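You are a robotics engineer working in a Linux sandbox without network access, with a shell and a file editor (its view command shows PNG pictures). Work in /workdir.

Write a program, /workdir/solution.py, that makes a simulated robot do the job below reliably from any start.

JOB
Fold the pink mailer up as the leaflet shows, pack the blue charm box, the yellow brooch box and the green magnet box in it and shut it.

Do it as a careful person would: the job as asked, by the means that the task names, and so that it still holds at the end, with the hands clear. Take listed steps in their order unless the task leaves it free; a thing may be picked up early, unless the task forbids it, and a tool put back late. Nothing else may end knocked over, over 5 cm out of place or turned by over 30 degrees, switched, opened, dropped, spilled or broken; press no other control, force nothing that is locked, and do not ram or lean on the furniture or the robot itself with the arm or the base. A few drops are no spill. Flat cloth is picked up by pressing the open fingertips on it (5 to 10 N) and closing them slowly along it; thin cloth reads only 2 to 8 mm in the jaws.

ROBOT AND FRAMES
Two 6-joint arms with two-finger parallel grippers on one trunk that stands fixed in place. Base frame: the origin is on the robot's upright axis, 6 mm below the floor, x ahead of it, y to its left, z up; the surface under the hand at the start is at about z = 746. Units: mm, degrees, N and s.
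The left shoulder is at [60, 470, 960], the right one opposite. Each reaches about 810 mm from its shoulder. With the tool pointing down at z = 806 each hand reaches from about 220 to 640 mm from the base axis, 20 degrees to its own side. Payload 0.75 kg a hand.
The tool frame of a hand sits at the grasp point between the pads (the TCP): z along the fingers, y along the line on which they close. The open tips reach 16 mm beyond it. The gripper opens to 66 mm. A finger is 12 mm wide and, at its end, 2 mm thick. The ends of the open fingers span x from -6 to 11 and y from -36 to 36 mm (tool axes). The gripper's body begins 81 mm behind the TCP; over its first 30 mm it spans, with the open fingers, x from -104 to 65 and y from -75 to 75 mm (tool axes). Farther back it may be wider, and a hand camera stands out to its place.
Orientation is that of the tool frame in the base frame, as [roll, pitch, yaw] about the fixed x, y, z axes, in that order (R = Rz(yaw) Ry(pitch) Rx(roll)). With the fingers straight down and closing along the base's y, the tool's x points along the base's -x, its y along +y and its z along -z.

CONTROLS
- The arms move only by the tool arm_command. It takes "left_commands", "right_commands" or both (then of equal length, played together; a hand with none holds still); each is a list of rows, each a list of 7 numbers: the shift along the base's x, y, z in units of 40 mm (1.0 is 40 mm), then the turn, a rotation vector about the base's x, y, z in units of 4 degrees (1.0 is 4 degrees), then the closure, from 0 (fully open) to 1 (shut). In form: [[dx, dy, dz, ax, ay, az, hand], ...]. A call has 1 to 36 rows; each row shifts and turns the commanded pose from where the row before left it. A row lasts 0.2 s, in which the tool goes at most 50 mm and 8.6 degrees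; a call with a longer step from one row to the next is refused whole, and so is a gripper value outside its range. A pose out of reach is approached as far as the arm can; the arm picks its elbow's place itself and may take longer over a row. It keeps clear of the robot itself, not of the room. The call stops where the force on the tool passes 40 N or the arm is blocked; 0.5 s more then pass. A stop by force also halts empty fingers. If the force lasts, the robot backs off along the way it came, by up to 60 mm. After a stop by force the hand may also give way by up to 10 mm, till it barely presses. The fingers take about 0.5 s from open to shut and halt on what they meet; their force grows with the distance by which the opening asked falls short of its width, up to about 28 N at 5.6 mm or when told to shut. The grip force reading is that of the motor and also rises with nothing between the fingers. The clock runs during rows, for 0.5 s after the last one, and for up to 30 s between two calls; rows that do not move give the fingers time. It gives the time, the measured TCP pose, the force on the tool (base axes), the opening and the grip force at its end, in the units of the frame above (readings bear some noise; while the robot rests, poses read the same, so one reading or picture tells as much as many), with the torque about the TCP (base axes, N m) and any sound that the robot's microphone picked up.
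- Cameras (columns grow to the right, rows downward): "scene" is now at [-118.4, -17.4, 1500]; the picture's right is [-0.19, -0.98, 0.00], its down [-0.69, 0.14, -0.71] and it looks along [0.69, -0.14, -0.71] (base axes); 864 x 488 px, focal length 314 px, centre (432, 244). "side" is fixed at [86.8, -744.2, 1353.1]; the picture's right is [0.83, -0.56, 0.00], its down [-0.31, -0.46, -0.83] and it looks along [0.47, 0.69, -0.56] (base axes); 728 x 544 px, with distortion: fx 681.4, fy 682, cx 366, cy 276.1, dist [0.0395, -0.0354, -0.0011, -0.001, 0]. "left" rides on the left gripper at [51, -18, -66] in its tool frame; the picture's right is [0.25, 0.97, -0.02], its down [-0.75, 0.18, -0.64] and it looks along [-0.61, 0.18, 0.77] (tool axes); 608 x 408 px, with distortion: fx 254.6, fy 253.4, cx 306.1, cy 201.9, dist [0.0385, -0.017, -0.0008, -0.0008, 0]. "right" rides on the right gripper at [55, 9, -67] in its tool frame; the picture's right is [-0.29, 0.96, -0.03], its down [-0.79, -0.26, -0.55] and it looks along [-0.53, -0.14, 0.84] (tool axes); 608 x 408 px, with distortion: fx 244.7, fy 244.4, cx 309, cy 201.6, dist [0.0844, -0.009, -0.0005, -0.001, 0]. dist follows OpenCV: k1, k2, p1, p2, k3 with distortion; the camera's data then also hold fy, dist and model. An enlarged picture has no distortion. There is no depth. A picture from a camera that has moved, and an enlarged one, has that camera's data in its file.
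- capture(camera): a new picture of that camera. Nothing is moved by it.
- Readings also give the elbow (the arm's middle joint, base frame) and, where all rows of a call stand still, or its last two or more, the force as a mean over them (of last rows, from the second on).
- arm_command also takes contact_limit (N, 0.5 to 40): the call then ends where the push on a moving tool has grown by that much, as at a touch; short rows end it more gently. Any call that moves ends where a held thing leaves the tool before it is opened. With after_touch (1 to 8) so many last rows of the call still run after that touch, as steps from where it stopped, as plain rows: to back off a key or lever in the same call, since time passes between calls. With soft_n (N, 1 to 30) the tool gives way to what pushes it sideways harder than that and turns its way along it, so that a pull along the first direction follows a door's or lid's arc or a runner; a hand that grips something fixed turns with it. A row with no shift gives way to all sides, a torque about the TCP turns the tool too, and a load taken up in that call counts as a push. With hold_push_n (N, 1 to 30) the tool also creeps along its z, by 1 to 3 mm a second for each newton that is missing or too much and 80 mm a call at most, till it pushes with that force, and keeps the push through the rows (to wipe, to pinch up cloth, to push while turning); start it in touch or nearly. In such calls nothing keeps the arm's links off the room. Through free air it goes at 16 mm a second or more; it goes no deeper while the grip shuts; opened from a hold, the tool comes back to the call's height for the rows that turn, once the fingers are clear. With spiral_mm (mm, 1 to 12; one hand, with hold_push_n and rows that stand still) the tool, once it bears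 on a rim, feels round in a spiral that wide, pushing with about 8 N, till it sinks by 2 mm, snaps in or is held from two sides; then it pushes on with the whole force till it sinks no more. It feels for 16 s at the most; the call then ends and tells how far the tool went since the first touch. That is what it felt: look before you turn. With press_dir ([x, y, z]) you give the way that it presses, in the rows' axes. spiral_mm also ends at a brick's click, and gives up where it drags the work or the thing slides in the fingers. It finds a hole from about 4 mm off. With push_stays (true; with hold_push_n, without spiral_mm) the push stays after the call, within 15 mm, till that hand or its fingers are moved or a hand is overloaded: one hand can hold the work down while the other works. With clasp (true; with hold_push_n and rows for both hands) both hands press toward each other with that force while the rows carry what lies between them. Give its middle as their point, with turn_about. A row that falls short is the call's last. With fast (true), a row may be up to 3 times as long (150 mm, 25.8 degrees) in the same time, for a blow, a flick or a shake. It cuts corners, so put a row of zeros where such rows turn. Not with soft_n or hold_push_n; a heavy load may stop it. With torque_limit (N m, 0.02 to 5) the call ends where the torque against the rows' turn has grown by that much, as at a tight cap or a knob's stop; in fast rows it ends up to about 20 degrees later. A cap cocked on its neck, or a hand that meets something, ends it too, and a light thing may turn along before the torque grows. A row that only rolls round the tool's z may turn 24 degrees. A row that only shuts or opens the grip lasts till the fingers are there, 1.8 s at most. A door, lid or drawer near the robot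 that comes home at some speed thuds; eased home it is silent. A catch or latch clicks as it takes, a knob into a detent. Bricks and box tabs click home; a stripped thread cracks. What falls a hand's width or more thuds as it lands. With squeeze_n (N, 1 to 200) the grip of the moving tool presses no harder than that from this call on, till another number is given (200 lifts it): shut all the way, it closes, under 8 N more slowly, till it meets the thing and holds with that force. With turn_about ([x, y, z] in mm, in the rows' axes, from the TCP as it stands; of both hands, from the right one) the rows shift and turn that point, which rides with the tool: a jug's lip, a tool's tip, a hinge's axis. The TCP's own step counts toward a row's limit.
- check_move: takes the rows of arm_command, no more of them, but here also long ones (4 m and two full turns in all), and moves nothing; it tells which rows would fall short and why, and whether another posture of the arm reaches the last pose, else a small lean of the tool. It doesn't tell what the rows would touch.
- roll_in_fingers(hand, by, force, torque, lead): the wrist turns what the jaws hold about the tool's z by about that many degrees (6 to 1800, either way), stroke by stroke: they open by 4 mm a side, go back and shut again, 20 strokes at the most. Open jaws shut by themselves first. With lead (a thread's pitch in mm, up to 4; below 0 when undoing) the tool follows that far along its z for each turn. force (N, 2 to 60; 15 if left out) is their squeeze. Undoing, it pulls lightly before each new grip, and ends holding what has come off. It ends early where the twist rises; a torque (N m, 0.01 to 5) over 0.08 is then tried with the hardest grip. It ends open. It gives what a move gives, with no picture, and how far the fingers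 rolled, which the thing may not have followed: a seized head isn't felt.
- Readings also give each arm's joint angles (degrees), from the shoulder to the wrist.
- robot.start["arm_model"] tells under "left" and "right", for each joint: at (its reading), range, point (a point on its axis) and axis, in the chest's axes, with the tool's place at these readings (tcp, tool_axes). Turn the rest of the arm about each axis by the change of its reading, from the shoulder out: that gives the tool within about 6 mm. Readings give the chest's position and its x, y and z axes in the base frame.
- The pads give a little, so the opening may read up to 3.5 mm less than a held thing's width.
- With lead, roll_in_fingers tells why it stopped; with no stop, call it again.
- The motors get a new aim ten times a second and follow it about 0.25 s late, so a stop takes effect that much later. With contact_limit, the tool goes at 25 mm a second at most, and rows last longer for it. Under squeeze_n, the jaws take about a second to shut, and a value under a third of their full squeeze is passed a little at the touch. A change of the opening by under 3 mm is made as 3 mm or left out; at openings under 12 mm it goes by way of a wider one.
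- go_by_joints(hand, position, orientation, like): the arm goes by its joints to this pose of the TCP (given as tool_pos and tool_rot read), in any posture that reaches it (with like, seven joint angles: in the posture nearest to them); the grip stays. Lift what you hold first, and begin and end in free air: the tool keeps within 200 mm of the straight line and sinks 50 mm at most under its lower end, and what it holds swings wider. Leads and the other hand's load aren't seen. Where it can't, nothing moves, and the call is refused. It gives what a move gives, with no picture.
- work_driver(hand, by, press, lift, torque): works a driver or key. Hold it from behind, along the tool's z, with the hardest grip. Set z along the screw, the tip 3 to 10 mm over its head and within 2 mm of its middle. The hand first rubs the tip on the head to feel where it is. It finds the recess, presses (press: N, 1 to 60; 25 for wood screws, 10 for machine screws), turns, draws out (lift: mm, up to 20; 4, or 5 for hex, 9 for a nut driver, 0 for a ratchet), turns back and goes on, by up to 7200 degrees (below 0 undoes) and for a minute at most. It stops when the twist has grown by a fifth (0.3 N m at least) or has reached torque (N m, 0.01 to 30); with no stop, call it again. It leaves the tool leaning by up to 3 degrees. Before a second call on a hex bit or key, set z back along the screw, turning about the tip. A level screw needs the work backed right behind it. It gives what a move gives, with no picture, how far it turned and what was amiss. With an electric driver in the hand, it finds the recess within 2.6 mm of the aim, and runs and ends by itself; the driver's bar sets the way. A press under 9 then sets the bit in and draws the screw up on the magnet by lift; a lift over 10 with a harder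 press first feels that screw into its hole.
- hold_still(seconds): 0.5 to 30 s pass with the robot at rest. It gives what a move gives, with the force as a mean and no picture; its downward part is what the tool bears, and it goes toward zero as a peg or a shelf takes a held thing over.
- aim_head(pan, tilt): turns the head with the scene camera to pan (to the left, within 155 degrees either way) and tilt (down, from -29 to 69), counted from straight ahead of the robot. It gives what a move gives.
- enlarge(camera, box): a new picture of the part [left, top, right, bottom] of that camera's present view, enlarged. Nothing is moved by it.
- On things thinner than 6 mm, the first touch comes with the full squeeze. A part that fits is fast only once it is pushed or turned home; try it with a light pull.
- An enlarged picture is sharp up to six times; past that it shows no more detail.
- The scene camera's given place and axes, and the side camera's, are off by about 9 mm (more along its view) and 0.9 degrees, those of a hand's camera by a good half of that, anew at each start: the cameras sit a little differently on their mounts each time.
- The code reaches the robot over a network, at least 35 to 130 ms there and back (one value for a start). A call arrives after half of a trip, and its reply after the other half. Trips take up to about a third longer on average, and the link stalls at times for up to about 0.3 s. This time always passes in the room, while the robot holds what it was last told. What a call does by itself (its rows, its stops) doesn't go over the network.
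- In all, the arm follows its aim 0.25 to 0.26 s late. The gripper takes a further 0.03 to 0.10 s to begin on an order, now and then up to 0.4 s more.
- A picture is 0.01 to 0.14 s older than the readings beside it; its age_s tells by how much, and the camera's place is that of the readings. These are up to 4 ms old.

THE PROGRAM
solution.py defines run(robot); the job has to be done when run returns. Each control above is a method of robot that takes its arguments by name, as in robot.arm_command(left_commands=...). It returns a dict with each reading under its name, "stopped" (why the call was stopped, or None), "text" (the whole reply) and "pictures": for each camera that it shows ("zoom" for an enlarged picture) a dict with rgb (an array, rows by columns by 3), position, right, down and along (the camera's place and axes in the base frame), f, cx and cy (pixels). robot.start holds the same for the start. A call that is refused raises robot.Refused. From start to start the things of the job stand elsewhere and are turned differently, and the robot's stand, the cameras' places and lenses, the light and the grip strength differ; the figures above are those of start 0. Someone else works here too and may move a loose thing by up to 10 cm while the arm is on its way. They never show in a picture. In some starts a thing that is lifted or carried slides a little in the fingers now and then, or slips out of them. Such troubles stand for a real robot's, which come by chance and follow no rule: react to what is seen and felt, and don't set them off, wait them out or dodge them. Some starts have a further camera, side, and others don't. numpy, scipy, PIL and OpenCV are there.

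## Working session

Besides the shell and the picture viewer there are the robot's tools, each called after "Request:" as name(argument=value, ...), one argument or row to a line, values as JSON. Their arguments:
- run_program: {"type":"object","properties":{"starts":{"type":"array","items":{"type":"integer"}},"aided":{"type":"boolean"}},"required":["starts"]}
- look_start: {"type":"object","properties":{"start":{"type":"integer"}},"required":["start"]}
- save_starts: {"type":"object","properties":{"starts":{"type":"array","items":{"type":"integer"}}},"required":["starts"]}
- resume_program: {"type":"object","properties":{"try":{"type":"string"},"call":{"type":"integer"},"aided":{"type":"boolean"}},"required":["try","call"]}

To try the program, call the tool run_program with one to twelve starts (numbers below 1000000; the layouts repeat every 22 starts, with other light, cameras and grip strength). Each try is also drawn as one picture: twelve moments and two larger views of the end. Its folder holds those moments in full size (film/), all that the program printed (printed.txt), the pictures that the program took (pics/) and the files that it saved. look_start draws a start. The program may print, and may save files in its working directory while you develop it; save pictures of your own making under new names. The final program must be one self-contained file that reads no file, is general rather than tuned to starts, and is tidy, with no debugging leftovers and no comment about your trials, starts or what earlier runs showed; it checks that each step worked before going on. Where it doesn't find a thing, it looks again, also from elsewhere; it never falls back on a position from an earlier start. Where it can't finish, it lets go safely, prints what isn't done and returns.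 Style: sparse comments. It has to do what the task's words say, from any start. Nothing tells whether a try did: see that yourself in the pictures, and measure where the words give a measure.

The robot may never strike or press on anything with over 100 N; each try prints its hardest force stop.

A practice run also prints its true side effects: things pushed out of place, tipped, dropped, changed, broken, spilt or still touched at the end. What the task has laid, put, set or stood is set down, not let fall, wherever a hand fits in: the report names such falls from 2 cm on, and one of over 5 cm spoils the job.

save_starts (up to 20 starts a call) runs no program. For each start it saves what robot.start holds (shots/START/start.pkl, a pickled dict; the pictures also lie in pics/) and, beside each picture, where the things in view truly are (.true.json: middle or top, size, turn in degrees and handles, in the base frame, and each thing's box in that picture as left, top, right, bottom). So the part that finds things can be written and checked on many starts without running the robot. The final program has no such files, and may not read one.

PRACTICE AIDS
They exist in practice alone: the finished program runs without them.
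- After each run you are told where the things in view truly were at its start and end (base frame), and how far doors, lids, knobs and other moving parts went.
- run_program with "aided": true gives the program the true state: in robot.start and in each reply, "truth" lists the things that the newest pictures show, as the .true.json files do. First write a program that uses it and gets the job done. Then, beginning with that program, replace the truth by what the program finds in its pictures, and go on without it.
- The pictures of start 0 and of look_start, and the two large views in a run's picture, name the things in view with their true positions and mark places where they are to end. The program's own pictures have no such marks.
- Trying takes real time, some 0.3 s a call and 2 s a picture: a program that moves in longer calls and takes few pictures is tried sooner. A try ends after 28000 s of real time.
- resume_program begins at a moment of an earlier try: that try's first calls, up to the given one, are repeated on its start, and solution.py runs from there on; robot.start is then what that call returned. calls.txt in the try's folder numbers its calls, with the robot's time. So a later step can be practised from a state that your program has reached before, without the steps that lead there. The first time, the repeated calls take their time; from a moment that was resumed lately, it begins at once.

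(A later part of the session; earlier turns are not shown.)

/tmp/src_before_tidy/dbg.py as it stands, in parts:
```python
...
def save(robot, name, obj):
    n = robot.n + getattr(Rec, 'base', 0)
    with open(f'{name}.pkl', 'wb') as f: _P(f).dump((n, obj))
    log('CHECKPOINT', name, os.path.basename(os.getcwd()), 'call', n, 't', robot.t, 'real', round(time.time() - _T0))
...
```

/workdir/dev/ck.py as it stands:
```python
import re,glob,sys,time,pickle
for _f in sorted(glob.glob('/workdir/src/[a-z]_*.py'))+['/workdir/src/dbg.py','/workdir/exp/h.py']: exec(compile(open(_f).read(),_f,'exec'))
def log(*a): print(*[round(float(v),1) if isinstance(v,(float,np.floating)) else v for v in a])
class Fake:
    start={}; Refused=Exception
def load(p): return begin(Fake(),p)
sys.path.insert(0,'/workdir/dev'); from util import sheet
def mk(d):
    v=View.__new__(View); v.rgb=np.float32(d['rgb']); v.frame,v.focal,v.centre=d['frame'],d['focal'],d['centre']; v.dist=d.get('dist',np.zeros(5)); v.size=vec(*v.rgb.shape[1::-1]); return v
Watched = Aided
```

View /workdir/runs/121_start152/film.png

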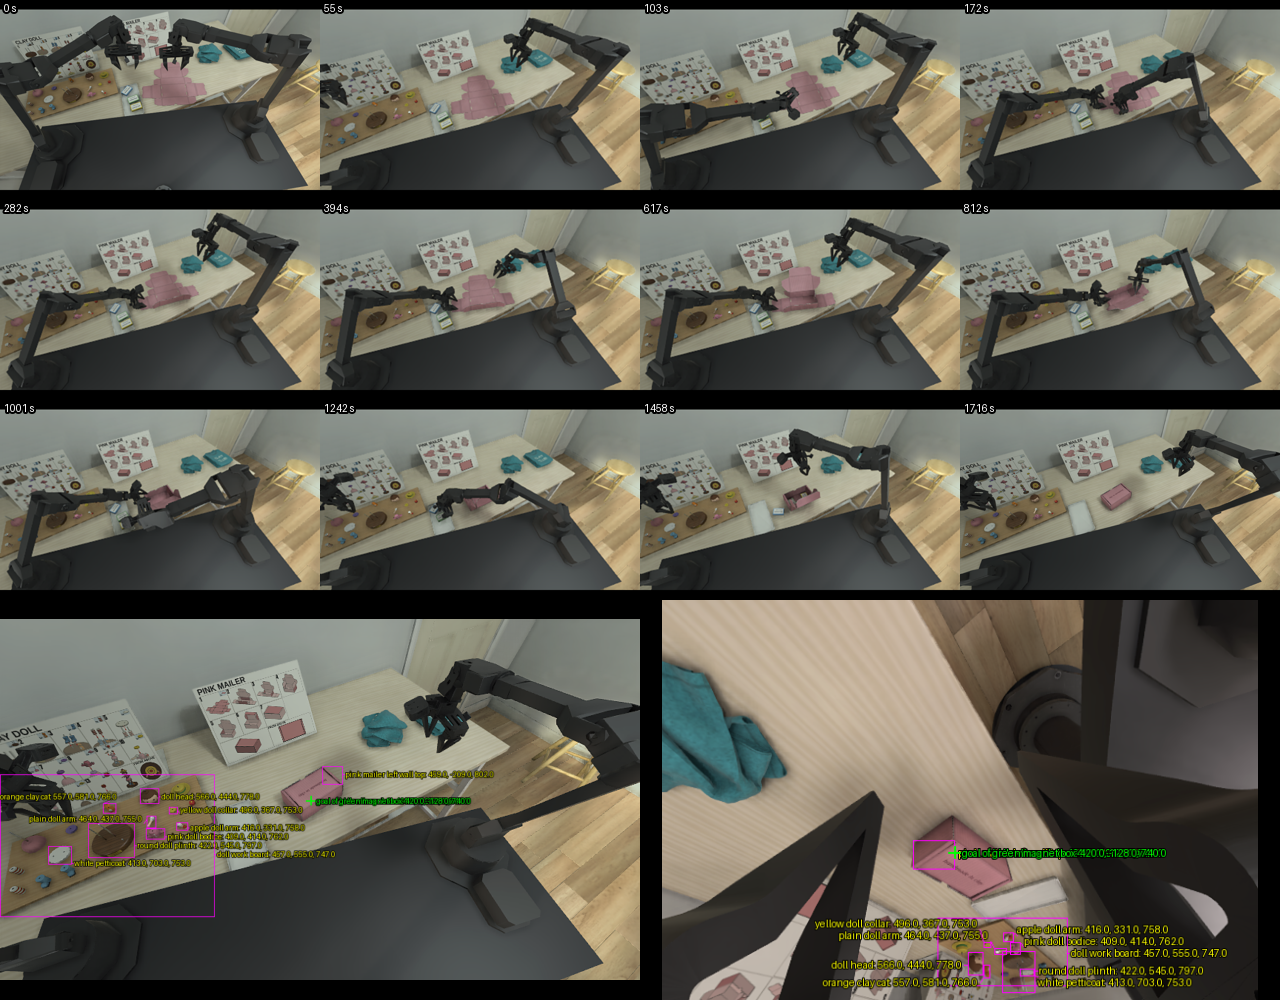

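```bash
cd /workdir; cat dev/sim.py; sed -n 120,215p src/d_plan.py; grep -n "OutOfReach" solution.py
```

```text
from ck import *
import ck
NAMES=['fing'] * 48 + ['rail'] * 7 + ['motor', 'mount', 'mount', 'cam', 'wrist', 'wrist'] + ['fore'] * 5
def offline(j,show=True):
    def play(arm,steps,speed,free):
        q=steps[:,:6]; sh=j.crowding(arm,q,steps[-1,6],j.surroundings(arm,j.mailer)); t,n=np.unravel_index(sh.argmax(),sh.shape)
        if show: print('  move',arm.name[0],len(q),'->',arm.forward(q[-1])[0].round(),q[-1].round(),'margin',round(joint_margin(q).min()),'short',round(sh.max()),NAMES[n],t,arm_balls(arm,q[t],steps[-1,6])[0][n].round())
        arm.goal=arm.joints=q[-1]; arm.gap=arm.width=steps[-1,6]; arm.push=steps[-1,7:]
    def move(arm,path,speed=60,free=False):
        steps=arm.trace(path,arm.goal)
        if joint_margin(steps[1:,:6]).min()<-1.5: i=joint_margin(steps[:,:6]).argmin(); print('  CANNOT',i,len(steps),steps[i,:6].round(),steps[0,:6].round(),steps[-1,:6].round())
        play(arm,steps,speed,free)
    Arm.play=play; Arm.move=move; Arm.grip=lambda a,g: setattr(a,'gap',g)
    Fake.hold_still=lambda s,**k: {}
    j.approach=j.travel
if __name__=='__main__':
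    ck.CHUNK=99
    for c in sys.argv[1:]:
        j=load(c); offline(j); s=j.next_step(); print(c,s.name,show(j.mailer)); j.do(*s.actions)
    def clicks(self):
        return self.left.clicks + self.right.clicks

    def surroundings(self, arm, mailer):
        other = self.left if arm is self.right else self.right
        centres, radii, _ = arm_balls(other, other.goal, other.gap)
        rays = unit(np.random.default_rng(0).normal(size=(40, 3)))
        skin = (centres[:, None] + (radii[:, None, None] * 1.3 + 6) * rays).reshape(-1, 3)
        return cKDTree(np.r_[skin, mailer.cloud()], balanced_tree=False)

    def crowding(self, arm, q, gap, tree, least=-9):
        """By how much each ball comes too near to anything."""
        centres, radii, wished = arm_balls(arm, q, gap)
        x, y, z = np.moveaxis(centres, -1, 0)
        room = np.min([tree.query(centres, eps=0.05, distance_upper_bound=55)[0] - BOARD / 2,
                       z + 2, self.clutter.room(centres), deck_room(arm, centres),
                       np.maximum(np.hypot(x - arm.shoulder[0], y - arm.shoulder[1]) - 90, z - 250)], axis=0)
        return np.clip(np.maximum(wished, least) + radii - room, 0, None)

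    def choose(self, arm, keys, leaps=()):
        """Makes one choice of pose that suits all the keys, and returns a function from a key to its Way.

        After the keys numbered in leaps, the arm goes by its joints.
        """
        q = np.array([arm.inverse(key.p, key.R) for key in keys])
        jumps = np.abs(np.delete(np.diff(q, axis=0), leaps, axis=0)).max((0, 2))
        costs = np.where((joint_margin(q) > self.spare) & (jumps < 100), awkwardness(q) + keys[0].cost, np.inf)
        for cost, key, joints in zip(costs, keys, q):
            if key.push.any():  # near its shoulder an arm is too stiff to press gently
                cost += np.clip(300 - np.linalg.norm((key.p - arm.shoulder)[..., :2], axis=-1), 0, None) ** 2 / 40
                command = joints + arm.servo.give(joints, key.push)
                centres, radii, _ = arm_balls(arm, command - arm.zeros, key.gap)
                cost += 20 * np.clip(2 - joint_margin(command), 0, None) ** 2
                cost += 2 * np.clip(16 - (deck_room(arm, centres) - radii).min(-1), 0, None) ** 2
        for t in np.argsort(np.arange(len(keys)) % 5):
            usable = np.flatnonzero(costs.max(0) < TOO_DEAR)
            if len(usable):
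                short = self.crowding(arm, q[t, usable], keys[t].gap, self.surroundings(arm, keys[t].mailer)) ** 2
                costs[t, usable] += short.max(-1) + 0.1 * short.sum(-1)
        motion = (np.diff(q, axis=0) ** 2).sum((0, 2)) / 200 + ((q[0] - arm.goal) ** 2).sum(1) / 5000
        best = (costs.sum(0) + motion + 1e6 * (costs.max(0) >= TOO_DEAR)).argmin()
        yield Price(costs[:, best].max(), q[-1, best], keys[-1].gap)
        log_plan(self, arm, keys, [best] * len(keys), costs[:, best])
        return lambda key: way_of(key, best)

    @staticmethod
    def cheapest(actions):
        """The first of these actions that has ample room, else the least cramped one; and its price."""
        priced = []
        for action in actions:
            price = next(action)
            priced.append((price.cost + 15 * len(priced), action, price))
            if price.cost < AMPLE:
                break
        return min(priced, key=lambda entry: entry[0])[1:]

    def do(self, *actions):
        action, price = self.cheapest(actions)
        if price.cost >= TOO_DEAR:
            raise OutOfReach("the hand has no clear way")
        next(action, None)

    def travel(self, arm, way):
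        """Goes by the joints through free air, round whatever is in the way."""
        goal, gap = arm.inverse(way.p, way.R), arm.gap if way.gap is None else way.gap
        for _ in range(4):
            arm.play(self.route(arm, goal, gap), 180, True)
            if np.abs(arm.joints - goal).max() < 20 and np.linalg.norm(arm.pose[0] - way.p) < 14:
                return
            log('   miss', arm.joints, goal, arm.pose[0] - way.p, arm.reply[arm.name + '_force'])
        raise Trouble(f"the {arm.name} hand does not get to its aim")

    def route(self, arm, goal, gap):
        """Steps of joint angles, opening and push. The opening changes on the first leg."""
        start, tree, rng = arm.goal, self.surroundings(arm, self.mailer), np.random.default_rng(0)

        def shortage(a, b):
            gaps = {gap, arm.gap if b is start else gap}
            return np.max([self.crowding(arm, line(a, b), g, tree, 14).max(-1) for g in gaps], axis=0)

        def price(a, b):
            short = shortage(a, b)
            return 5 + (1 + 2 * short ** 2 + 20 * np.clip(short - 6, 0, None) ** 2 + awkwardness(line(a, b)) / 20).sum()

        nodes, prices, tight = [start, goal], np.zeros((0, 0)), None
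        for count in (2, 20, 32, 44):
            for i, t in enumerate(np.resize([0, 1, 0.5, 0, 1, 0.25, 0.75], 120)):
                if len(nodes) >= count:
                    break
                if count == 20:
                    p, R = arm.forward(start + (goal - start) * t)
                    aside = rng.uniform([-70, -70, 20], [30, 70, 170]) * (i > 1) - R[:, 2] * rng.uniform(20, 50)
                else:
                    (p, R), aside = arm.forward(tight), rng.uniform([-70, -70, -40], [70, 70, 90])
                q = arm.inverse(p + aside, R)
                if joint_margin(q) > 0 and shortage(q, q).max() < 3:
25:class OutOfReach(Trouble):
239:            raise OutOfReach(f"the {self.name} arm cannot follow its path")
315:            raise OutOfReach(f"the {self.name} arm cannot reach its aim")
934:            raise OutOfReach("the hand has no clear way")
```

```bash
cd /workdir; for s in $(seq 150 161); do echo "== $s"; cat runs/121_start$s/printed.txt | tail -8; ls runs/121_start$s/pics | grep png | tail -3 | tr '\n' ' '; echo; done
```

```text
== 150
Setback: the right arm was held back by the robot's body
Setback: the right arm was stopped in row 4 (right hand): the force on the tool passed its limit at 47 N (the readings are from after the stop); the commanded pose is now the measured one
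Setback: the green magnet box is not under the fingers
The mailer is folded, packed and shut.
727_zoom.png 737_zoom.png 738_zoom.png 
== 151
The mailer is folded, packed and shut.
604_zoom.png 615_zoom.png 616_zoom.png 
== 152
The mailer is folded, packed and shut.
714_zoom.png 725_zoom.png 726_zoom.png 
== 153
The mailer is folded, packed and shut.
618_zoom.png 629_zoom.png 630_zoom.png 
== 154
The mailer is folded, packed and shut.
566_zoom.png 577_zoom.png 578_zoom.png 
== 155
The mailer is folded, packed and shut.
739_zoom.png 749_zoom.png 750_zoom.png 
== 156
The mailer is folded, packed and shut.
680_zoom.png 690_zoom.png 691_zoom.png 
== 157
The mailer is folded, packed and shut.
684_zoom.png 694_zoom.png 695_zoom.png 
== 158
The mailer is folded, packed and shut.
699_zoom.png 712_zoom.png 713_zoom.png 
== 159
Setback: the right arm was stopped in row 6 (right hand): the force on the tool passed its limit at 47 N (the readings are from after the stop); the commanded pose is now the measured one
The mailer is folded, packed and shut.
723_zoom.png 733_zoom.png 734_zoom.png 
== 160
Setback: the right arm was held back by the robot's body
Setback: the blue charm box has moved
The mailer is folded, packed and shut.
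654_zoom.png 664_zoom.png 665_zoom.png 
== 161
The mailer is folded, packed and shut.
608_zoom.png 618_zoom.png 619_zoom.png 
```

```bash
cd /workdir; python3 - <<'E'
import glob,os
from PIL import Image,ImageDraw
W,H=400,300
sheet=Image.new('RGB',(W*4,H*3))
for i,s in enumerate(range(150,162)):
    fs=sorted(glob.glob(f'runs/121_start{s}/pics/*_zoom.png'),key=lambda f:int(os.path.basename(f).split('_')[0]))
    im=Image.open(fs[-2]).convert('RGB'); im.thumbnail((W,H))
    ImageDraw.Draw(im).text((4,4),str(s),fill=(255,255,0))
    sheet.paste(im,(i%4*W,i//4*H))
sheet.save('dev/ends121a.png')
sheet=Image.new('RGB',(W*4,H*3))
for i,s in enumerate(range(150,162)):
    fs=sorted(glob.glob(f'runs/121_start{s}/pics/*_zoom.png'),key=lambda f:int(os.path.basename(f).split('_')[0]))
    im=Image.open(fs[-1]).convert('RGB'); im.thumbnail((W,H))
    ImageDraw.Draw(im).text((4,4),str(s),fill=(255,255,0))
    sheet.paste(im,(i%4*W,i//4*H))
sheet.save('dev/ends121b.png')
E
tail -150 solution.py
```

```text
            room, step = deck_room(self.right, p), f"draw the {name} away from the robot"
            if room < 64 and self.tries[step] + self.setbacks[step] < 2:
                nudges = [self.nudge(arm, name, (p + (80 - room) * X, Q)) for arm in (self.right, self.left)]
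                yield Step(PACKING, step, nudges, {})
            relays = (self.relay(name, spot, goal, shove) for spot in self.free_spots(name))
            yield Step(PACKING, f"hand the {name} over", relays, {})

    def next_step(self):
        for steps in (self.folding_steps(), self.packing_steps())[bool(self.items):]:
            for step in steps:
                return step
        lid = self.mailer["lid"]
        if 10 < lid < 68 and self.last == "shut the lid":
            return Step(SHUTTING, "curl the tuck flap", [self.curl_flap()], {"lid": 28, "tuck flap": 85})
        if lid < 80:
            return Step(SHUTTING, "shut the lid", [self.shut()], {"lid": 91, "tuck flap": 88})
        if lid < (180, 89.5, 87)[min(2, self.tries[step := "press the lid home"])]:
            return Step(SHUTTING, step, [self.press_lid()], {"lid": 91})

    def price_at(self, place, stage, limit=TOO_DEAR):
        """The price of the most cramped of a stage's remaining steps, were the mailer at that place."""
        twin, worst, priced = copy(self), 0, set()
        twin.left, twin.mailer = copy(self.left), self.mailer.moved(place)
        twin.spare = 2 if place is self.mailer.place else 4
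        if stage.side and (self.held != stage.side or place is not self.mailer.place):
            worst, twin.left.goal, twin.left.gap = next(twin.hold(stage.side))
        while worst < limit and (step := twin.next_step()) and step.stage is stage and step.name not in priced:
            priced.add(step.name)
            worst = max(worst, self.cheapest(step.actions)[1].cost)
            twin.mailer = twin.mailer.bent(step.result)
        return worst

    def trip_price(self, place):
        twin = copy(self)
        twin.left = copy(self.left)
        twin.left.goal = self.left.inverse(vec(330, 480, 250), DOWN)
        return self.cheapest(twin.shoves(place))[1].cost

    def best_place(self, stage):
        """A free place on the table where the arms have room for a stage."""
        best = (self.price_at(self.mailer.place, stage) - 30, self.mailer.place)
        home, shifts = vec(stage.x, stage.y, 0), np.mgrid[-100:61:10, -150:121:15, 0:1].reshape(3, -1).T
        options, costs = [], []
        for swing in range(-36, 37, 6) if best[0] > AMPLE else ():
            options.extend(shifts + swing * Z)
            costs.extend(self.blocked(self.mailer.moved((home, rz(stage.heading + swing))), shifts))
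        if options:
            scaled = np.array(options) / [30, 60, 12]
            ranks = costs + 6 * (scaled ** 2).sum(1)
            for enough in [AMPLE] * 19 + [TOO_DEAR - 30] * 41:
                i = ranks.argmin()
                place = (home + options[i] * [1, 1, 0], rz(stage.heading + options[i][2]))
                limit = min(TOO_DEAR, best[0] - costs[i])
                price = self.price_at(place, stage, limit)
                if price < limit and (trip := self.trip_price(place)) < TOO_DEAR:
                    best = min(best, (costs[i] + price + max(0, trip - 30), place), key=lambda entry: entry[0])
                if best[0] < enough:
                    break
                ranks += 30 * np.exp(-((scaled - scaled[i]) ** 2).sum(1))
        return best[1]

    def settle(self, stage):
        """Brings the mailer to a good place for a stage."""
        if self.held and self.held != stage.side:
            self.let_go()
            self.observe()
        for _ in range(4 * (stage is not PACKING)):
            p, Q = self.best_place(stage)
            if np.linalg.norm(p - self.mailer.place[0]) < 6 and abs(rotvec(Q @ self.mailer.place[1].T)[2]) < 3:
                break
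            if self.held:
                self.let_go()
                self.observe()
            self.do(*self.shoves((p, Q)))
            self.observe()
        self.stage = stage

    def recover(self, trouble):
        """Puts back a box that is still in a hand, and takes both hands off the work."""
        print(f"Setback: {trouble}")
        self.stage = None
        for arm in (self.right, self.left)[:1 if self.held else 2]:
            with suppress(Trouble):
                if (way := arm.loaded) and arm.width > way.gap + 8:
                    self.travel(arm, way._replace(p=way.p + 40 * Z))
                    arm.move([way], 30)
            arm.squeeze, arm.loaded = 200, None
            with suppress(Trouble):
                if arm.aim[0][2] < 220:
                    arm.grip(min(OPEN, arm.width + 14))
                    arm.shift(-40 * arm.aim[1][:, 2])
        with suppress(Trouble):
            self.let_go()

    def advance(self, step):
        """Does the next thing that a step needs: placing the mailer, holding it, or the step itself."""
        if self.stage is not step.stage:
            self.settle(step.stage)
        elif self.held != step.stage.side:
            self.do(self.hold(step.stage.side))
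            self.observe()
        elif self.held and self.robot.hold_still(seconds=0.5)["left_force"][2] < 9:
            raise Moved("the left hand has lost its hold")
        else:
            self.result = step.result
            if step.actions:
                self.do(*step.actions)
            self.observe()
            self.tries[step.name] += 1
            self.last = step.name

    def regain(self, trouble):
        for _ in range(3):
            self.recover(trouble)
            try:
                return self.observe()
            except Trouble as again:
                trouble = again
        raise trouble

    def work(self):
        while step := self.next_step():
            if self.tries[step.name] > 7 or self.setbacks[step.name] > 6 or self.turns[step.name] > 40:
                raise Trouble(f"could not {step.name}")
            self.turns[step.name] += 1
            try:
                self.advance(step)
            except Trouble as trouble:
                self.setbacks[step.name] += 1
                self.regain(trouble)

    def withdraw(self):
        if self.mailer:
            self.let_go()
            for arm in (self.right, self.left):
                self.rest(arm)


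def run(robot):
    job = Job(robot)
    try:
        job.prepare()
        job.work()
        print("The mailer is folded, packed and shut.")
    except (Trouble, robot.Refused) as trouble:
        job.recover(trouble)
        undone = ["folded", "packed", "shut"][bool(job.items) + job.packed:]
        print(f"Not done: {trouble}. The mailer is not {' or '.join(undone)}.")
    with suppress(Trouble):
        job.withdraw()
```

View /workdir/dev/ends121a.png

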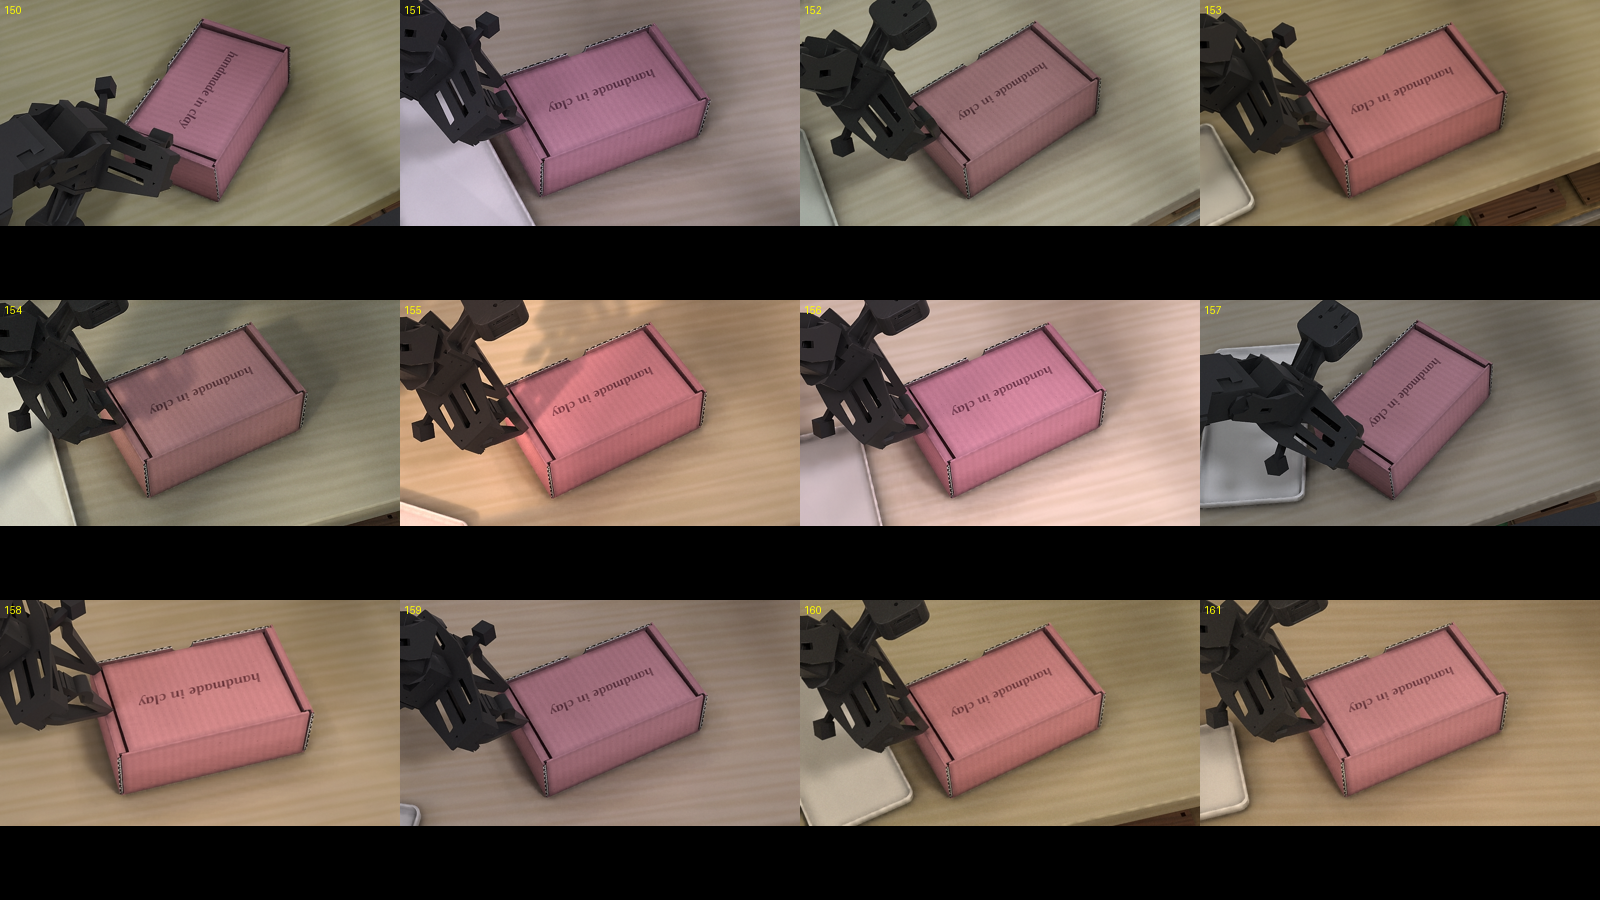

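View /workdir/dev/ends121b.png

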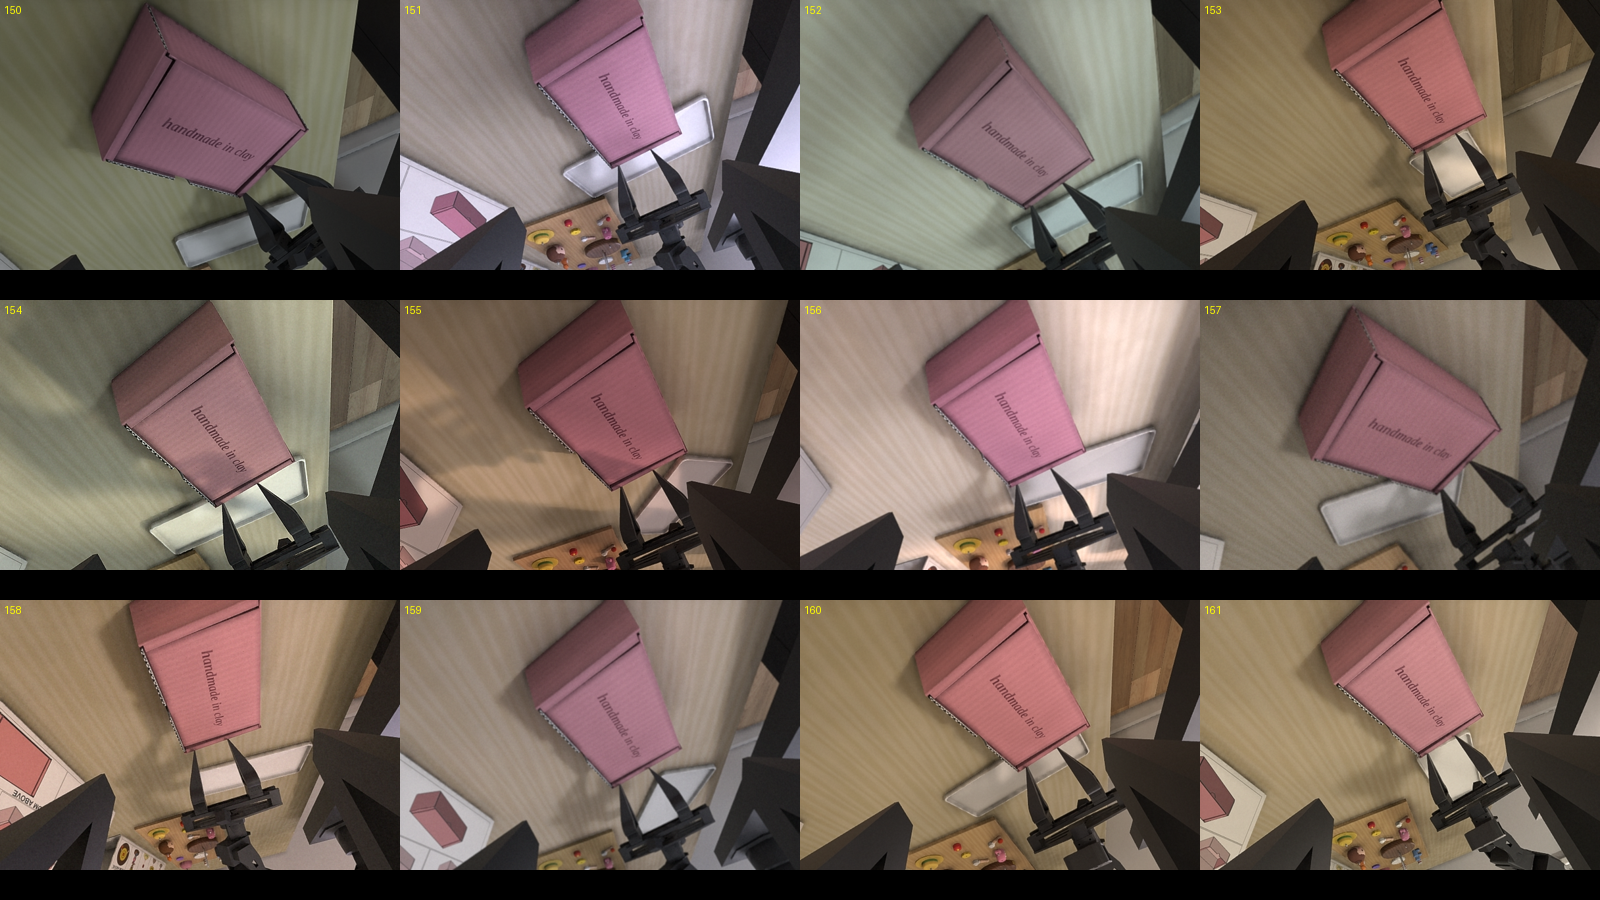

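```bash
cd /workdir; ls runs/116_start116 | head -60 | tr '\n' ' '; echo; grep -n -i -A6 -B3 "hand the\|549" runs/116_start116/printed.txt | cut -c1-220 | head -90; cat dev/ck.py
```

```text
b451.pkl b452.pkl b472.pkl b473.pkl b493.pkl b494.pkl b514.pkl b515.pkl b523.pkl b524.pkl b529.pkl b530.pkl b538.pkl b539.pkl b548.pkl b549.pkl b554.pkl b555.pkl b563.pkl b564.pkl b584.pkl b597.pkl c125.pkl c135.pkl c144.pkl c153.pkl c160.pkl c172.pkl c185.pkl c206.pkl c222.pkl c243.pkl c255.pkl c268.pkl c281.pkl c29.pkl c293.pkl c304.pkl c308.pkl c320.pkl c327.pkl c348.pkl c360.pkl c372.pkl c384.pkl c396.pkl c40.pkl c407.pkl c419.pkl c431.pkl c443.pkl c447.pkl c452.pkl c473.pkl c49.pkl c494.pkl c515.pkl c524.pkl c530.pkl c539.pkl 
import re,glob,sys,time,pickle
for _f in sorted(glob.glob('/workdir/src/[a-z]_*.py'))+['/workdir/src/dbg.py','/workdir/exp/h.py']: exec(compile(open(_f).read(),_f,'exec'))
def log(*a): print(*[round(float(v),1) if isinstance(v,(float,np.floating)) else v for v in a])
class Fake:
    start={}; Refused=Exception
def load(p): return begin(Fake(),p)
sys.path.insert(0,'/workdir/dev'); from util import sheet
def mk(d):
    v=View.__new__(View); v.rgb=np.float32(d['rgb']); v.frame,v.focal,v.centre=d['frame'],d['focal'],d['centre']; v.dist=d.get('dist',np.zeros(5)); v.size=vec(*v.rgb.shape[1::-1]); return v
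Watched = Aided
```

```bash
cd /workdir; diff runs/117_start128/solution.py solution.py; grep -n "def relay" solution.py; sed -n '/def free_spots/,/def folding_steps/p' solution.py | head -150
```

```text
854a855,860
> def dearer(action, surcharge):
>     price = next(action)
>     yield price._replace(cost=price.cost + surcharge)
>     next(action, None)
> 
> 
1429,1430c1435,1436
<     def fold_back_wall(self, most):
<         """Leads the back wall by the lid, which is bent back out of the way by it."""
---
>     def lead_back_wall(self, onward, back, dwell, slip=None):
>         """Leads the back wall by the lid's wing to the upright, onward and back."""
1432,1433c1438
<         rows = [(10, 14, 45), (45, 16, 45), (80, 12, 10), (102, 6, 0), (112, -20, 0), (140, -70, 0),
<                 (most, 68 - most, 0)]
---
>         rows = [(10, 14, 45), (45, 16, 45), (80, 12, 10), (102, 6, 0)] + onward
1435,1436c1440,1448
<                          [row for row in rows if row[0] > self.mailer[names[0]]], [(125, -70, -5), (96, -50, -8)],
<                          7, 45, np.interp(self.mailer[names[0]], [30, 75], [12, 0]))
---
>                          [row for row in rows if row[0] > self.mailer[names[0]]], back, dwell, 45, slip)
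> 
>     def raise_back_wall(self):
>         return self.lead_back_wall([], [(60, 3, 0)], 3)
> 
>     def fold_back_wall(self, most):
>         """Beyond the upright, the lid is bent back out of the way."""
>         onward, back = [(112, -20, 0), (140, -70, 0), (most, 68 - most, 0)], [(125, -70, -5), (96, -50, -8)]
>         return self.lead_back_wall(onward, back, 7, np.interp(self.mailer["back wall"], [30, 75], [12, 0]))
1763c1775
<         self.tries, self.setbacks = Counter(), Counter()
---
>         self.tries, self.setbacks, self.turns = Counter(), Counter(), Counter()
1840,1841c1852,1853
<         self.let_go()
<         for arm, y in ((self.left, 230), (self.right, -130)):  # the robot's deck hides this strip from the head
---
>         for y in () if self.held else (90, 230, -60, -200):  # the robot's deck hides this strip from the head
>             arm = self.left if y > 0 else self.right
1844c1856,1858
<             yield hand_view(arm)
---
>             view = hand_view(arm)
>             self.rest(arm)
>             yield view
1846a1861
>         """While the left hand holds the mailer, a box that is out of sight keeps its last place."""
1849c1864,1865
<         self.items = {}
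---
>             self.items = {}
>         missing = dict(HUES)
1851,1852c1867,1868
<             for name, hue in HUES.items():
<                 if name not in self.items and (item := find_box(view, hue)):
---
>             for name, hue in list(missing.items()):
>                 if item := find_box(view, hue):
1854,1856c1870,1874
<             if len(self.items) == len(HUES):
<                 return
<         raise Trouble(f"the {' and the '.join(set(HUES) - set(self.items))} cannot be found")
---
>                     del missing[name]
>             if not missing:
>                 break
>         if len(self.items) < len(HUES):
>             raise Trouble(f"the {' and the '.join(missing)} cannot be found")
1900c1918,1921
<             yield Step(BACK, step, [self.fold_back_wall(min(164, self.further(step, 161)))],
---
>             actions = [self.fold_back_wall(min(164, self.further(step, 161)))]
>             if self.mailer["back wall"] < 30:  # two grips need less room than one
>                 actions.append(dearer(self.raise_back_wall(), 110))
>             yield Step(BACK, step, actions,
1952c1973,1974
<             if astray and self.tries[step := f"set the {name} right, with {len(inside)} packed"] < 2:
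---
>             step = f"set the {name} right, with {len(inside)} packed"
>             if astray and self.tries[step] < 2 and self.turns[step] < 9:
2017c2039
<             for _ in range(20):
---
>             for enough in [AMPLE] * 19 + [TOO_DEAR - 30] * 41:
2024c2046
<                 if best[0] < AMPLE:
---
>                 if best[0] < enough:
2090c2112
<             if self.tries[step.name] > 7 or self.setbacks[step.name] > 6:
---
>             if self.tries[step.name] > 7 or self.setbacks[step.name] > 6 or self.turns[step.name] > 40:
2091a2114
>             self.turns[step.name] += 1
1725:    def relay(self, name, spot, *onward):
    def free_spots(self, name):
        """Places on the table that both hands reach."""
        item = self.items[name]
        clutter, mailer = copy(self.clutter).erase(item.corners()), cKDTree(self.mailer.cloud()[:, :2])
        x, y, yaw = np.mgrid[280:521:8, -120:201:8, 0:180:15].reshape(3, -1)
        p, R = np.c_[x, y, 0 * x].astype(float), rz(yaw)
        footprint = np.mgrid[-3:4, -3:4, 0:1].reshape(3, -1).T * (item.size + [0, 14, 0]) / 6
        room = clutter.room(p[:, None] + footprint @ np.swapaxes(R, 1, 2)).min(1)
        ranks = 3 * np.clip(9 - room, 0, None) ** 2 + np.clip(75 - mailer.query(p[:, :2])[0], 0, None) ** 2 / 8
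        ranks += np.clip(340 - x, 0, None) / 2
        for arm, reach in ((self.left, 130), (self.right, 80)):
            away = (p - arm.shoulder) * [1, 1, 0]
            lean = reach * np.abs((unit(away) * R[..., 0]).sum(1))
            ranks += np.clip(np.linalg.norm(away, axis=1) - lean - 500, 0, None) ** 2 / 100
        for _ in range(8):
            i = ranks.argmin()
            yield p[i], R[i]
            ranks += 40 * np.exp(-((p - p[i]) ** 2).sum(1) / 1600 - wrap(yaw - yaw[i], 180) ** 2 / 900)


# ---------------------------------------------------------------- the job

# Where the arms reach the mailer best in each stage, and which side of it the left hand holds.
Stage = namedtuple("Stage", "name x y heading side")
FRONT = Stage("front wall", 410, -240, -8, 1)
BACK = Stage("back wall", 390, -235, -12, 1)
FLANKS = {-1: Stage("right side", 410, -240, -5, 1), 1: Stage("left side", 405, -160, 192, -1)}
LID = Stage("lid's flaps", 400, -155, 192, -1)
PACKING = Stage("packing", 400, -155, 192, None)
ARRANGING = Stage("arranging", 400, -155, 192, -1)
SHUTTING = Stage("shutting", 400, -155, 192, -1)
Step = namedtuple("Step", "stage name actions result")


def widened(points, margin):
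    return (points[:, None] + margin * np.array([X, -X, Y, -Y])).reshape(-1, 3)


class Job(Packer):
    def __init__(self, robot):
        super().__init__(robot)
        self.head = Head(robot)
        self.tries, self.setbacks, self.turns = Counter(), Counter(), Counter()
        self.stage = self.before = self.tint = self.last = None
        self.result, self.packed = {}, False

    def prepare(self):
        """Finds the flat blank, and uses it to calibrate the head and both arms."""
        for y in (-150, -300, 0):
            try:
                for arm in (self.left, self.right):
                    arm.park()
                self.find_mailer(vec(400, y, 0))
                self.calibrate(self.right)
                self.settle(FRONT)
                return self.calibrate(self.left)
            except Trouble as trouble:
                self.recover(trouble)
        raise Trouble("could not get ready to fold")

    def find_mailer(self, point):
        self.head.face(point)
        self.mailer = self.before = Mailer(self.head.find_blank())
        pink = pinkness(self.head.wide.rgb)
        card = np.median(sample(pink, self.head.wide.project(self.mailer.cloud())[None]))
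        self.tint = (max(0, np.median(pink[robot_mask(self.head.wide.rgb, 3, 3) == 0])), card)
        for y in (-420, 130):
            self.scan(y)

    def calibrate(self, arm):
        blank = self.mailer
        calibrate_arm(arm, blank.place, survey(arm, blank.place))
        if arm is self.left:
            arm.park()
        self.observe()
        if np.abs(self.mailer.corners() - blank.corners()).max() > 10:
            raise Moved("the mailer has moved")

    def observe(self):
        """Looks at the mailer with the head and the right hand, and updates its place and shape."""
        packing = self.stage in (PACKING, ARRANGING) or bool(self.items) and not self.packed
        self.stand_back(packing)
        fixed = {}
        for s in self.locked:
            fixed |= dict(zip(side_panels(s), (90, 80, 100)))
            fixed |= {name: 90 for end in ENDS.values() for name in (f"{end} wall", f"{SIDES[s]} {end} ear")}
        before, result = self.before.moved(self.mailer.place).bent(fixed), self.result
        balls = self.arms_in_view()
        for margin in (35, 150):
            points = widened(np.r_[before.corners(), before.bent(result).corners()], margin)
            views = self.head.zoom(points), hand_zoom(self.right, points)
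            sights = [Sight(view, self.tint, balls) for view in views]
            shape = fit_shape(sights, before, result, fixed)
            if sights[0].agreement(shape) > 0.7 and views[0].inside(views[0].project(shape.corners())).mean() > 0.9:
                self.mailer, self.before, self.result = shape, shape, {}
                self.locked |= {s for s in SIDES if self.stays_rolled(s)}
                if packing:
                    self.find_boxes()
                return
        raise Trouble("the mailer cannot be made out")

    def stays_rolled(self, s):
        """Whether a side that was rolled in before stands shut, even though its tabs were not heard."""
        outer, top, inner = side_panels(s)
        m = self.mailer
        return self.tries[f"roll the {inner} in"] and m[outer] > 85 and m[top] + m[inner] > 165

    def scan(self, y):
        """An enlarged view of the table round this y, which also renews the clutter map there."""
        view = self.head.zoom([(x, y + side, 0) for x in (200, 680) for side in (-270, 270)])
        self.clutter.look(view, self.mailer)
        return view

    def box_views(self):
        yield hand_zoom(self.right, apply(self.mailer.place, [(u, v, 20) for u in (-70, 70) for v in (-110, 110)]))
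        yield self.scan(130)
        yield hand_view(self.right)
        for y in (-300, -100, 100, 300):
            yield self.head.zoom([(x, y + side, 0) for x in (200, 580) for side in (-150, 150)])
        for y in () if self.held else (90, 230, -60, -200):  # the robot's deck hides this strip from the head
            arm = self.left if y > 0 else self.right
            self.rest(arm.partner)
            self.travel(arm, Way(vec(290, y, 210), rz(165 * arm.side) @ DOWN, OPEN))
            view = hand_view(arm)
            self.rest(arm)
            yield view

    def find_boxes(self):
        """While the left hand holds the mailer, a box that is out of sight keeps its last place."""
        if not self.held:
            self.rest(self.left)
            self.items = {}
        missing = dict(HUES)
        for view in self.box_views():
            for name, hue in list(missing.items()):
                if item := find_box(view, hue):
                    self.items[name] = item
                    del missing[name]
            if not missing:
                break
        if len(self.items) < len(HUES):
            raise Trouble(f"the {' and the '.join(missing)} cannot be found")

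    def arms_in_view(self):
        return [ball for arm in (self.left, self.right) for ball in zip(*arm_balls(arm, arm.joints, arm.width)[:2])]

    def approach(self, arm, way):
        """Travels up to the mailer and checks that it is still there."""
        self.travel(arm, way)
        if not self.held:
```

```bash
cd /workdir; grep -n "" runs/116_start116/printed.txt | tail -90 | cut -c1-200; cat exp/h.py | head -80
```

```text
1:Setback: the right arm was held back by the robot's body
2:Setback: the yellow brooch box has moved
3:The mailer is folded, packed and shut.
PEEK = False
class Aided(Job):
    M0 = None
    def true_state(s):
        T = s.robot.T; m = T['pink mailer']
        yaw = s.mailer.heading + wrap(m['yaw'] + 90 - s.mailer.heading, 180); Q = rz(yaw)
        if s.M0 is None: s.M0 = vec(*m['centre'][:2], 0) - s.mailer.place[0]; log('M0', s.M0)
        def pitch(n, sign):
            a = vec(*T[n]['axis']) @ Q * (1 if 'left' in n else -1); return wrap(bearing(sign * a[2], a[0]) - 90) + 90
        for wall, part, sign in (('front wall', 'front ear', -1), ('back wall', 'back ear', 1), ('lid', 'lid wing', 1)):
            for n in ('left ' + part, 'right ' + part):
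                if 'axis' in T.get(n, {}) and T[n]['n'] > T.get(wall, {'n': -9})['n'] + 2:
                    T[wall] = dict(n=T[n]['n'], now=pitch(n, sign) - (T['back wall']['now'] if wall == 'lid' else 0))
        return Mailer((vec(*m['centre'][:2], 0) - s.M0, Q), s.mailer.angles | {n: T[n]['now'] for n in SH if n in T and T[n]['n'] > s.robot.n - 3})
    def peek(s, tag, pic=True):
        if not PEEK: return
        shot(s.robot, s.head, s.mailer.place[0] + 60 * Z, tag.replace(' ', '_'), 170) if PEEK == 'head' or not s.side else snap(s.robot, s.side, s.mailer.place[0] + 70 * Z, 200, tag.replace(' ', '_'))
        log(f'{s.robot.t:.0f}s', tag, show(s.true_state()), 't', s.robot.T['pink mailer']['tilt'], 'w', s.right.width, np.int_(s.right.reply['right_force']), 'L', np.int_(s.right.reply['left_force']))
    def observe(s):
        n0 = s.robot.n
        super().observe()
        if 1:
            sights, before, result, fixed, balls = s.debug; s.debug = None; T = s.robot.T; e = s.mailer; t = s.true_state() if T else e
            pickle.dump(dict(views=[dict(rgb=np.uint8(g.view.rgb), frame=g.view.frame, focal=g.view.focal, centre=g.view.centre) for g in sights], place=t.place, angles=t.angles, est=(e.place, e.angles), before=(before.place, before.angles),
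                             result=result, fixed=fixed, balls=balls, tint=s.tint, T=T, M0=s.M0), open(f'v{s.robot.n + getattr(Rec, "base", 0):03d}.pkl', 'wb'))
        d = (e.place[0] - t.place[0])[:2]; ag = [g.agreement(e) for g in sights]
        s.check(show(e) + (f' ag {ag[0]:.2f} {ag[1]:.2f}' if min(ag) < .84 else '') + (f' ERR {d}' if np.abs(d).max() > 2 else '') + ''.join(f' [{SH[n]} is {t[n]:.0f}]' for n in SH if abs(t[n] - e[n]) > 3.5))
    def check(s, text):
        n = s.robot.n + getattr(Rec, 'base', 0)
        with open(f'c{n}.pkl', 'wb') as f: _P(f).dump((n, s))
        log(f'  c{n} {s.robot.t:.0f}s/{time.time() - _T0:.0f}', text)
    def scan(s, y):
        v = super().scan(y); C = s.clutter
        o = v.plan(C.CORNER, C.SHAPE, C.STEP, 0); o[C.map == 0] = [255, 0, 0]; Image.fromarray(np.uint8(o[::-1, ::-1])).save(f'm{s.robot.n:03d}.png')
        return v
    def box_views(s):
        for v in super().box_views():
            pickle.dump(dict(rgb=np.uint8(v.rgb), frame=v.frame, focal=v.focal, centre=v.centre, dist=v.dist, T=s.robot.T, M0=s.M0), open(f'b{s.robot.n:03d}.pkl', 'wb')); yield v
def new(robot, cls=None):
    robot = Rec(robot); j = (cls or Aided)(robot); P = robot.start['pictures']; j.side = View(P['side']) if 'side' in P else None; return j
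def begin(robot, *paths):
    def when(p):
        d, c = p.split('/'); return float(re.search(rf' {c} (\d+)s', open(f'/workdir/runs/{d}/log.txt').read())[1])
    path = min(paths, key=lambda p: abs(when(p) - robot.start['time'])) if paths[1:] else paths[0]
    robot = Rec(robot); o = restore(robot, path)
    if 'packed' not in o.__dict__: o.packed = False; o.clutter.marks = np.uint8(o.clutter.map == 0); o.clutter.eye = o.head.wide.frame[0]
    if 'turns' not in o.__dict__: o.turns = Counter()
    if 'result' not in o.__dict__: o.result = {}; o.setbacks = Counter()
    if 'locked' not in o.__dict__: o.locked = {s for s in SIDES if o.mailer[SIDES[s] + ' outer wall'] > 80}
    for n, a in o.mailer.angles.items(): robot.T.setdefault(n, dict(now=a, n=-9))
    return o

View.__getstate__ = lambda s: {k: v for k, v in s.__dict__.items() if k != 'rgb'}
Arm.__getstate__ = lambda s: s.__dict__ | {'reply': {k: v for k, v in s.reply.items() if k != 'pictures'}}
```

```bash
cd /workdir; sed -n '/def packing_steps/,/def next_step/p' solution.py; sed -n '/^class Packer/,/def free_spots/p' solution.py
```

```text
    def packing_steps(self):
        """The outer two boxes go in first, far enough apart for the fingers that bring the third."""
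        if self.packed:
            return
        if len(self.items) < len(HUES):
            yield Step(PACKING, "look for the boxes", [], {})
        local = {name: apply(invert(self.mailer.place), item.corners()) for name, item in self.items.items()}
        inside = [name for name in local if (np.abs(local[name].mean(0)[:2]) < (50, 85)).all()]
        inside.sort(key=lambda name: local[name][:, 1].mean())
        width = np.median([item.size[1] for item in self.items.values()])
        pitch = width + (7 if len(inside) < 3 else 1)
        sides = [[], [np.sign(local[name][:, 1].mean()) for name in inside], [-1, 1], [-1, 0, 1]][len(inside)]
        for name, s in zip(inside, sides):
            u, v, _ = local[name].T
            astray = (s * v).min() < width / 2 + 2.5 if len(inside) < 3 else np.abs(v).max() > 79 or u.min() < -46
            step = f"set the {name} right, with {len(inside)} packed"
            if astray and self.tries[step] < 2 and self.turns[step] < 9:
                yield Step(ARRANGING, step, [self.nudge(self.right, name, self.slot(s * pitch))], {})
        s = 1 if not inside else -sum(sides)
        yield from self.fetching_steps(set(local) - set(inside), self.slot(28 * s), s * (pitch - 28))
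        self.packed = True

    def fetching_steps(self, names, goal, shove):
        """The right hand packs a box that it reaches well; else one is first brought into its reach."""
        places = {name: self.items[name].place for name in names}
        names = sorted(names, key=lambda name: np.linalg.norm(places[name][0] - self.right.shoulder))
        for name in names:
            limit = TOO_DEAR if self.tries[f"hand the {name} over"] else 130
            if next(self.carry(self.right, name, goal, shove)).cost < limit:
                yield Step(PACKING, f"pack the {name}", [self.carry(self.right, name, goal, shove)], {})
        for name in sorted(names, key=lambda name: deck_room(self.right, places[name][0]) < 64):
            p, Q = places[name]
            room, step = deck_room(self.right, p), f"draw the {name} away from the robot"
            if room < 64 and self.tries[step] + self.setbacks[step] < 2:
                nudges = [self.nudge(arm, name, (p + (80 - room) * X, Q)) for arm in (self.right, self.left)]
                yield Step(PACKING, step, nudges, {})
            relays = (self.relay(name, spot, goal, shove) for spot in self.free_spots(name))
            yield Step(PACKING, f"hand the {name} over", relays, {})

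    def next_step(self):
class Packer(Folder):
    def slot(self, v):
        return compose(self.mailer.place, (vec(ROW, v, 0), np.eye(3)))

    def carry(self, arm, name, goal, shove=0):
        """Takes a box by its long sides and sets it down at the goal. One finger then shoves it on sideways."""
        item, (R, cost) = self.items[name], leaning(Y, -Z, np.arange(-42, 43, 7))
        tilt, flip, i = np.array(np.meshgrid([0, -8, 8], [0, 180], range(len(R)))).reshape(3, -1)
        (_, width, height), out = item.size, goal[1] @ Y * np.sign(shove)
        corner, depth = 5.2 * np.abs(R[i, 2, :1]) * Z, (GRIP_DEPTH + np.abs(tilt)[:, None] / 3) * Z
        top = Key(item.place[0] + (BOARD + height) * Z + corner, item.place[1] @ about(X, tilt) @ R[i], 0, self.mailer,
                  cost=5 * cost[i] + 3 * np.abs(tilt))
        take = shifted(top, -depth, gap=width + 12)
        put = Key(goal[0] + (height + 2) * Z + corner - depth, goal[1] @ rz(flip) @ R[i], width + 6, self.mailer)
        over, above, leaving = backed(take, 50), shifted(put, 95 * Z), [put]
        for angle, distance in ((16, 0), (25, abs(shove) + 3)) if shove else ():
            T = about(np.cross(out, Z), angle)
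            leaving.append(put._replace(p=put.p + distance * out + (T @ out - out) * put.gap / 2, R=T @ put.R))
        leaving.append(shifted(leaving[-1], 85 * Z - 15 * out))
        pick = yield from self.choose(arm, [over, take, shifted(take, 40 * Z), above] + leaving, leaps=(2,))

        def bear(key, speed, free=True):
            arm.move([pick(key._replace(gap=arm.gap))], speed, free)
            if abs(arm.width - width) > 8:
                raise Trouble(f"the {name} is not between the fingers")

        self.travel(arm, pick(over))
        if not (seen := match_label(hand_view(arm), HUES[name], item.place, 0.5)):
            raise Moved(f"the {name} has moved")
        error = seen.place[0] - item.place[0]
        error += feel(arm, pick(shifted(top, error))) * Z
        if error[2] < -12:
            raise Moved(f"the {name} is not under the fingers")
        take = shifted(take, error)
        arm.move([pick(shifted(take, 17 * Z, gap=gap)) for gap in (0, take.gap)], 30, True)
        arm.move([pick(take)], 30)
        arm.squeeze = 9
        arm.grip(width - 18)
        bear(shifted(take, 40 * Z), 40)
        arm.loaded = pick(take._replace(gap=arm.gap))
        self.approach(arm, pick(above._replace(gap=arm.gap)))
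        bear(above, 60)
        bear(shifted(put, 24 * Z), 60)
        bear(put._replace(push=-2 * Z), 25, False)
        arm.squeeze, arm.loaded = 200, None
        arm.grip(put.gap)
        arm.move(map(pick, leaving[:-1]), 20)
        arm.move(map(pick, leaving[-1:]), 60, True)

    def nudge(self, arm, name, goal):
        """Slides a box with both fingertips pressed on its top."""
        (p, Q), (R, cost), yaws = self.items[name].place, leaning(X, -Z, np.arange(-30, 31, 6)), np.arange(-40, 41, 20)
        R, cost = np.concatenate(rz(yaws)[:, None] @ R), np.concatenate(np.abs(yaws)[:, None] + 5 * cost)
        swing = wrap(rotvec(goal[1] @ Q.T)[2], 180)
        top = (BOARD + self.items[name].size[2] + 5.2 * np.abs(R[:, 2, :1])) * Z
        top += np.clip(45 - deck_room(arm, p), 0, 12) * X
        keys = [Key(at + top, rz(angle) @ Q @ R, 40, self.mailer, -5 * Z, cost)
                for at, angle in ((p, 0), (goal[0], swing))]
        keys = [shifted(keys[0], z * Z) for z in (75, 10, 0)] + keys + [shifted(keys[1], z * Z) for z in (0, 75)]
        ways = list(map((yield from self.choose(arm, keys)), keys))
        self.approach(arm, ways[0])
        arm.move(ways[1:2], 60, True)
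        arm.move(ways[2:5], 12)
        arm.move(ways[5:], 60, True)

    def relay(self, name, spot, *onward):
        """The left hand puts a box on a spot from which the right hand is to carry it onward."""
        twin, item = copy(self), self.items[name]
        twin.items, twin.clutter = {name: item._replace(place=spot)}, copy(self.clutter).erase(item.corners())
        price = next(action := self.carry(self.left, name, spot))
        yield price._replace(cost=max(price.cost, next(twin.carry(self.right, name, *onward)).cost - 50))
        next(action, None)

    def free_spots(self, name):
```

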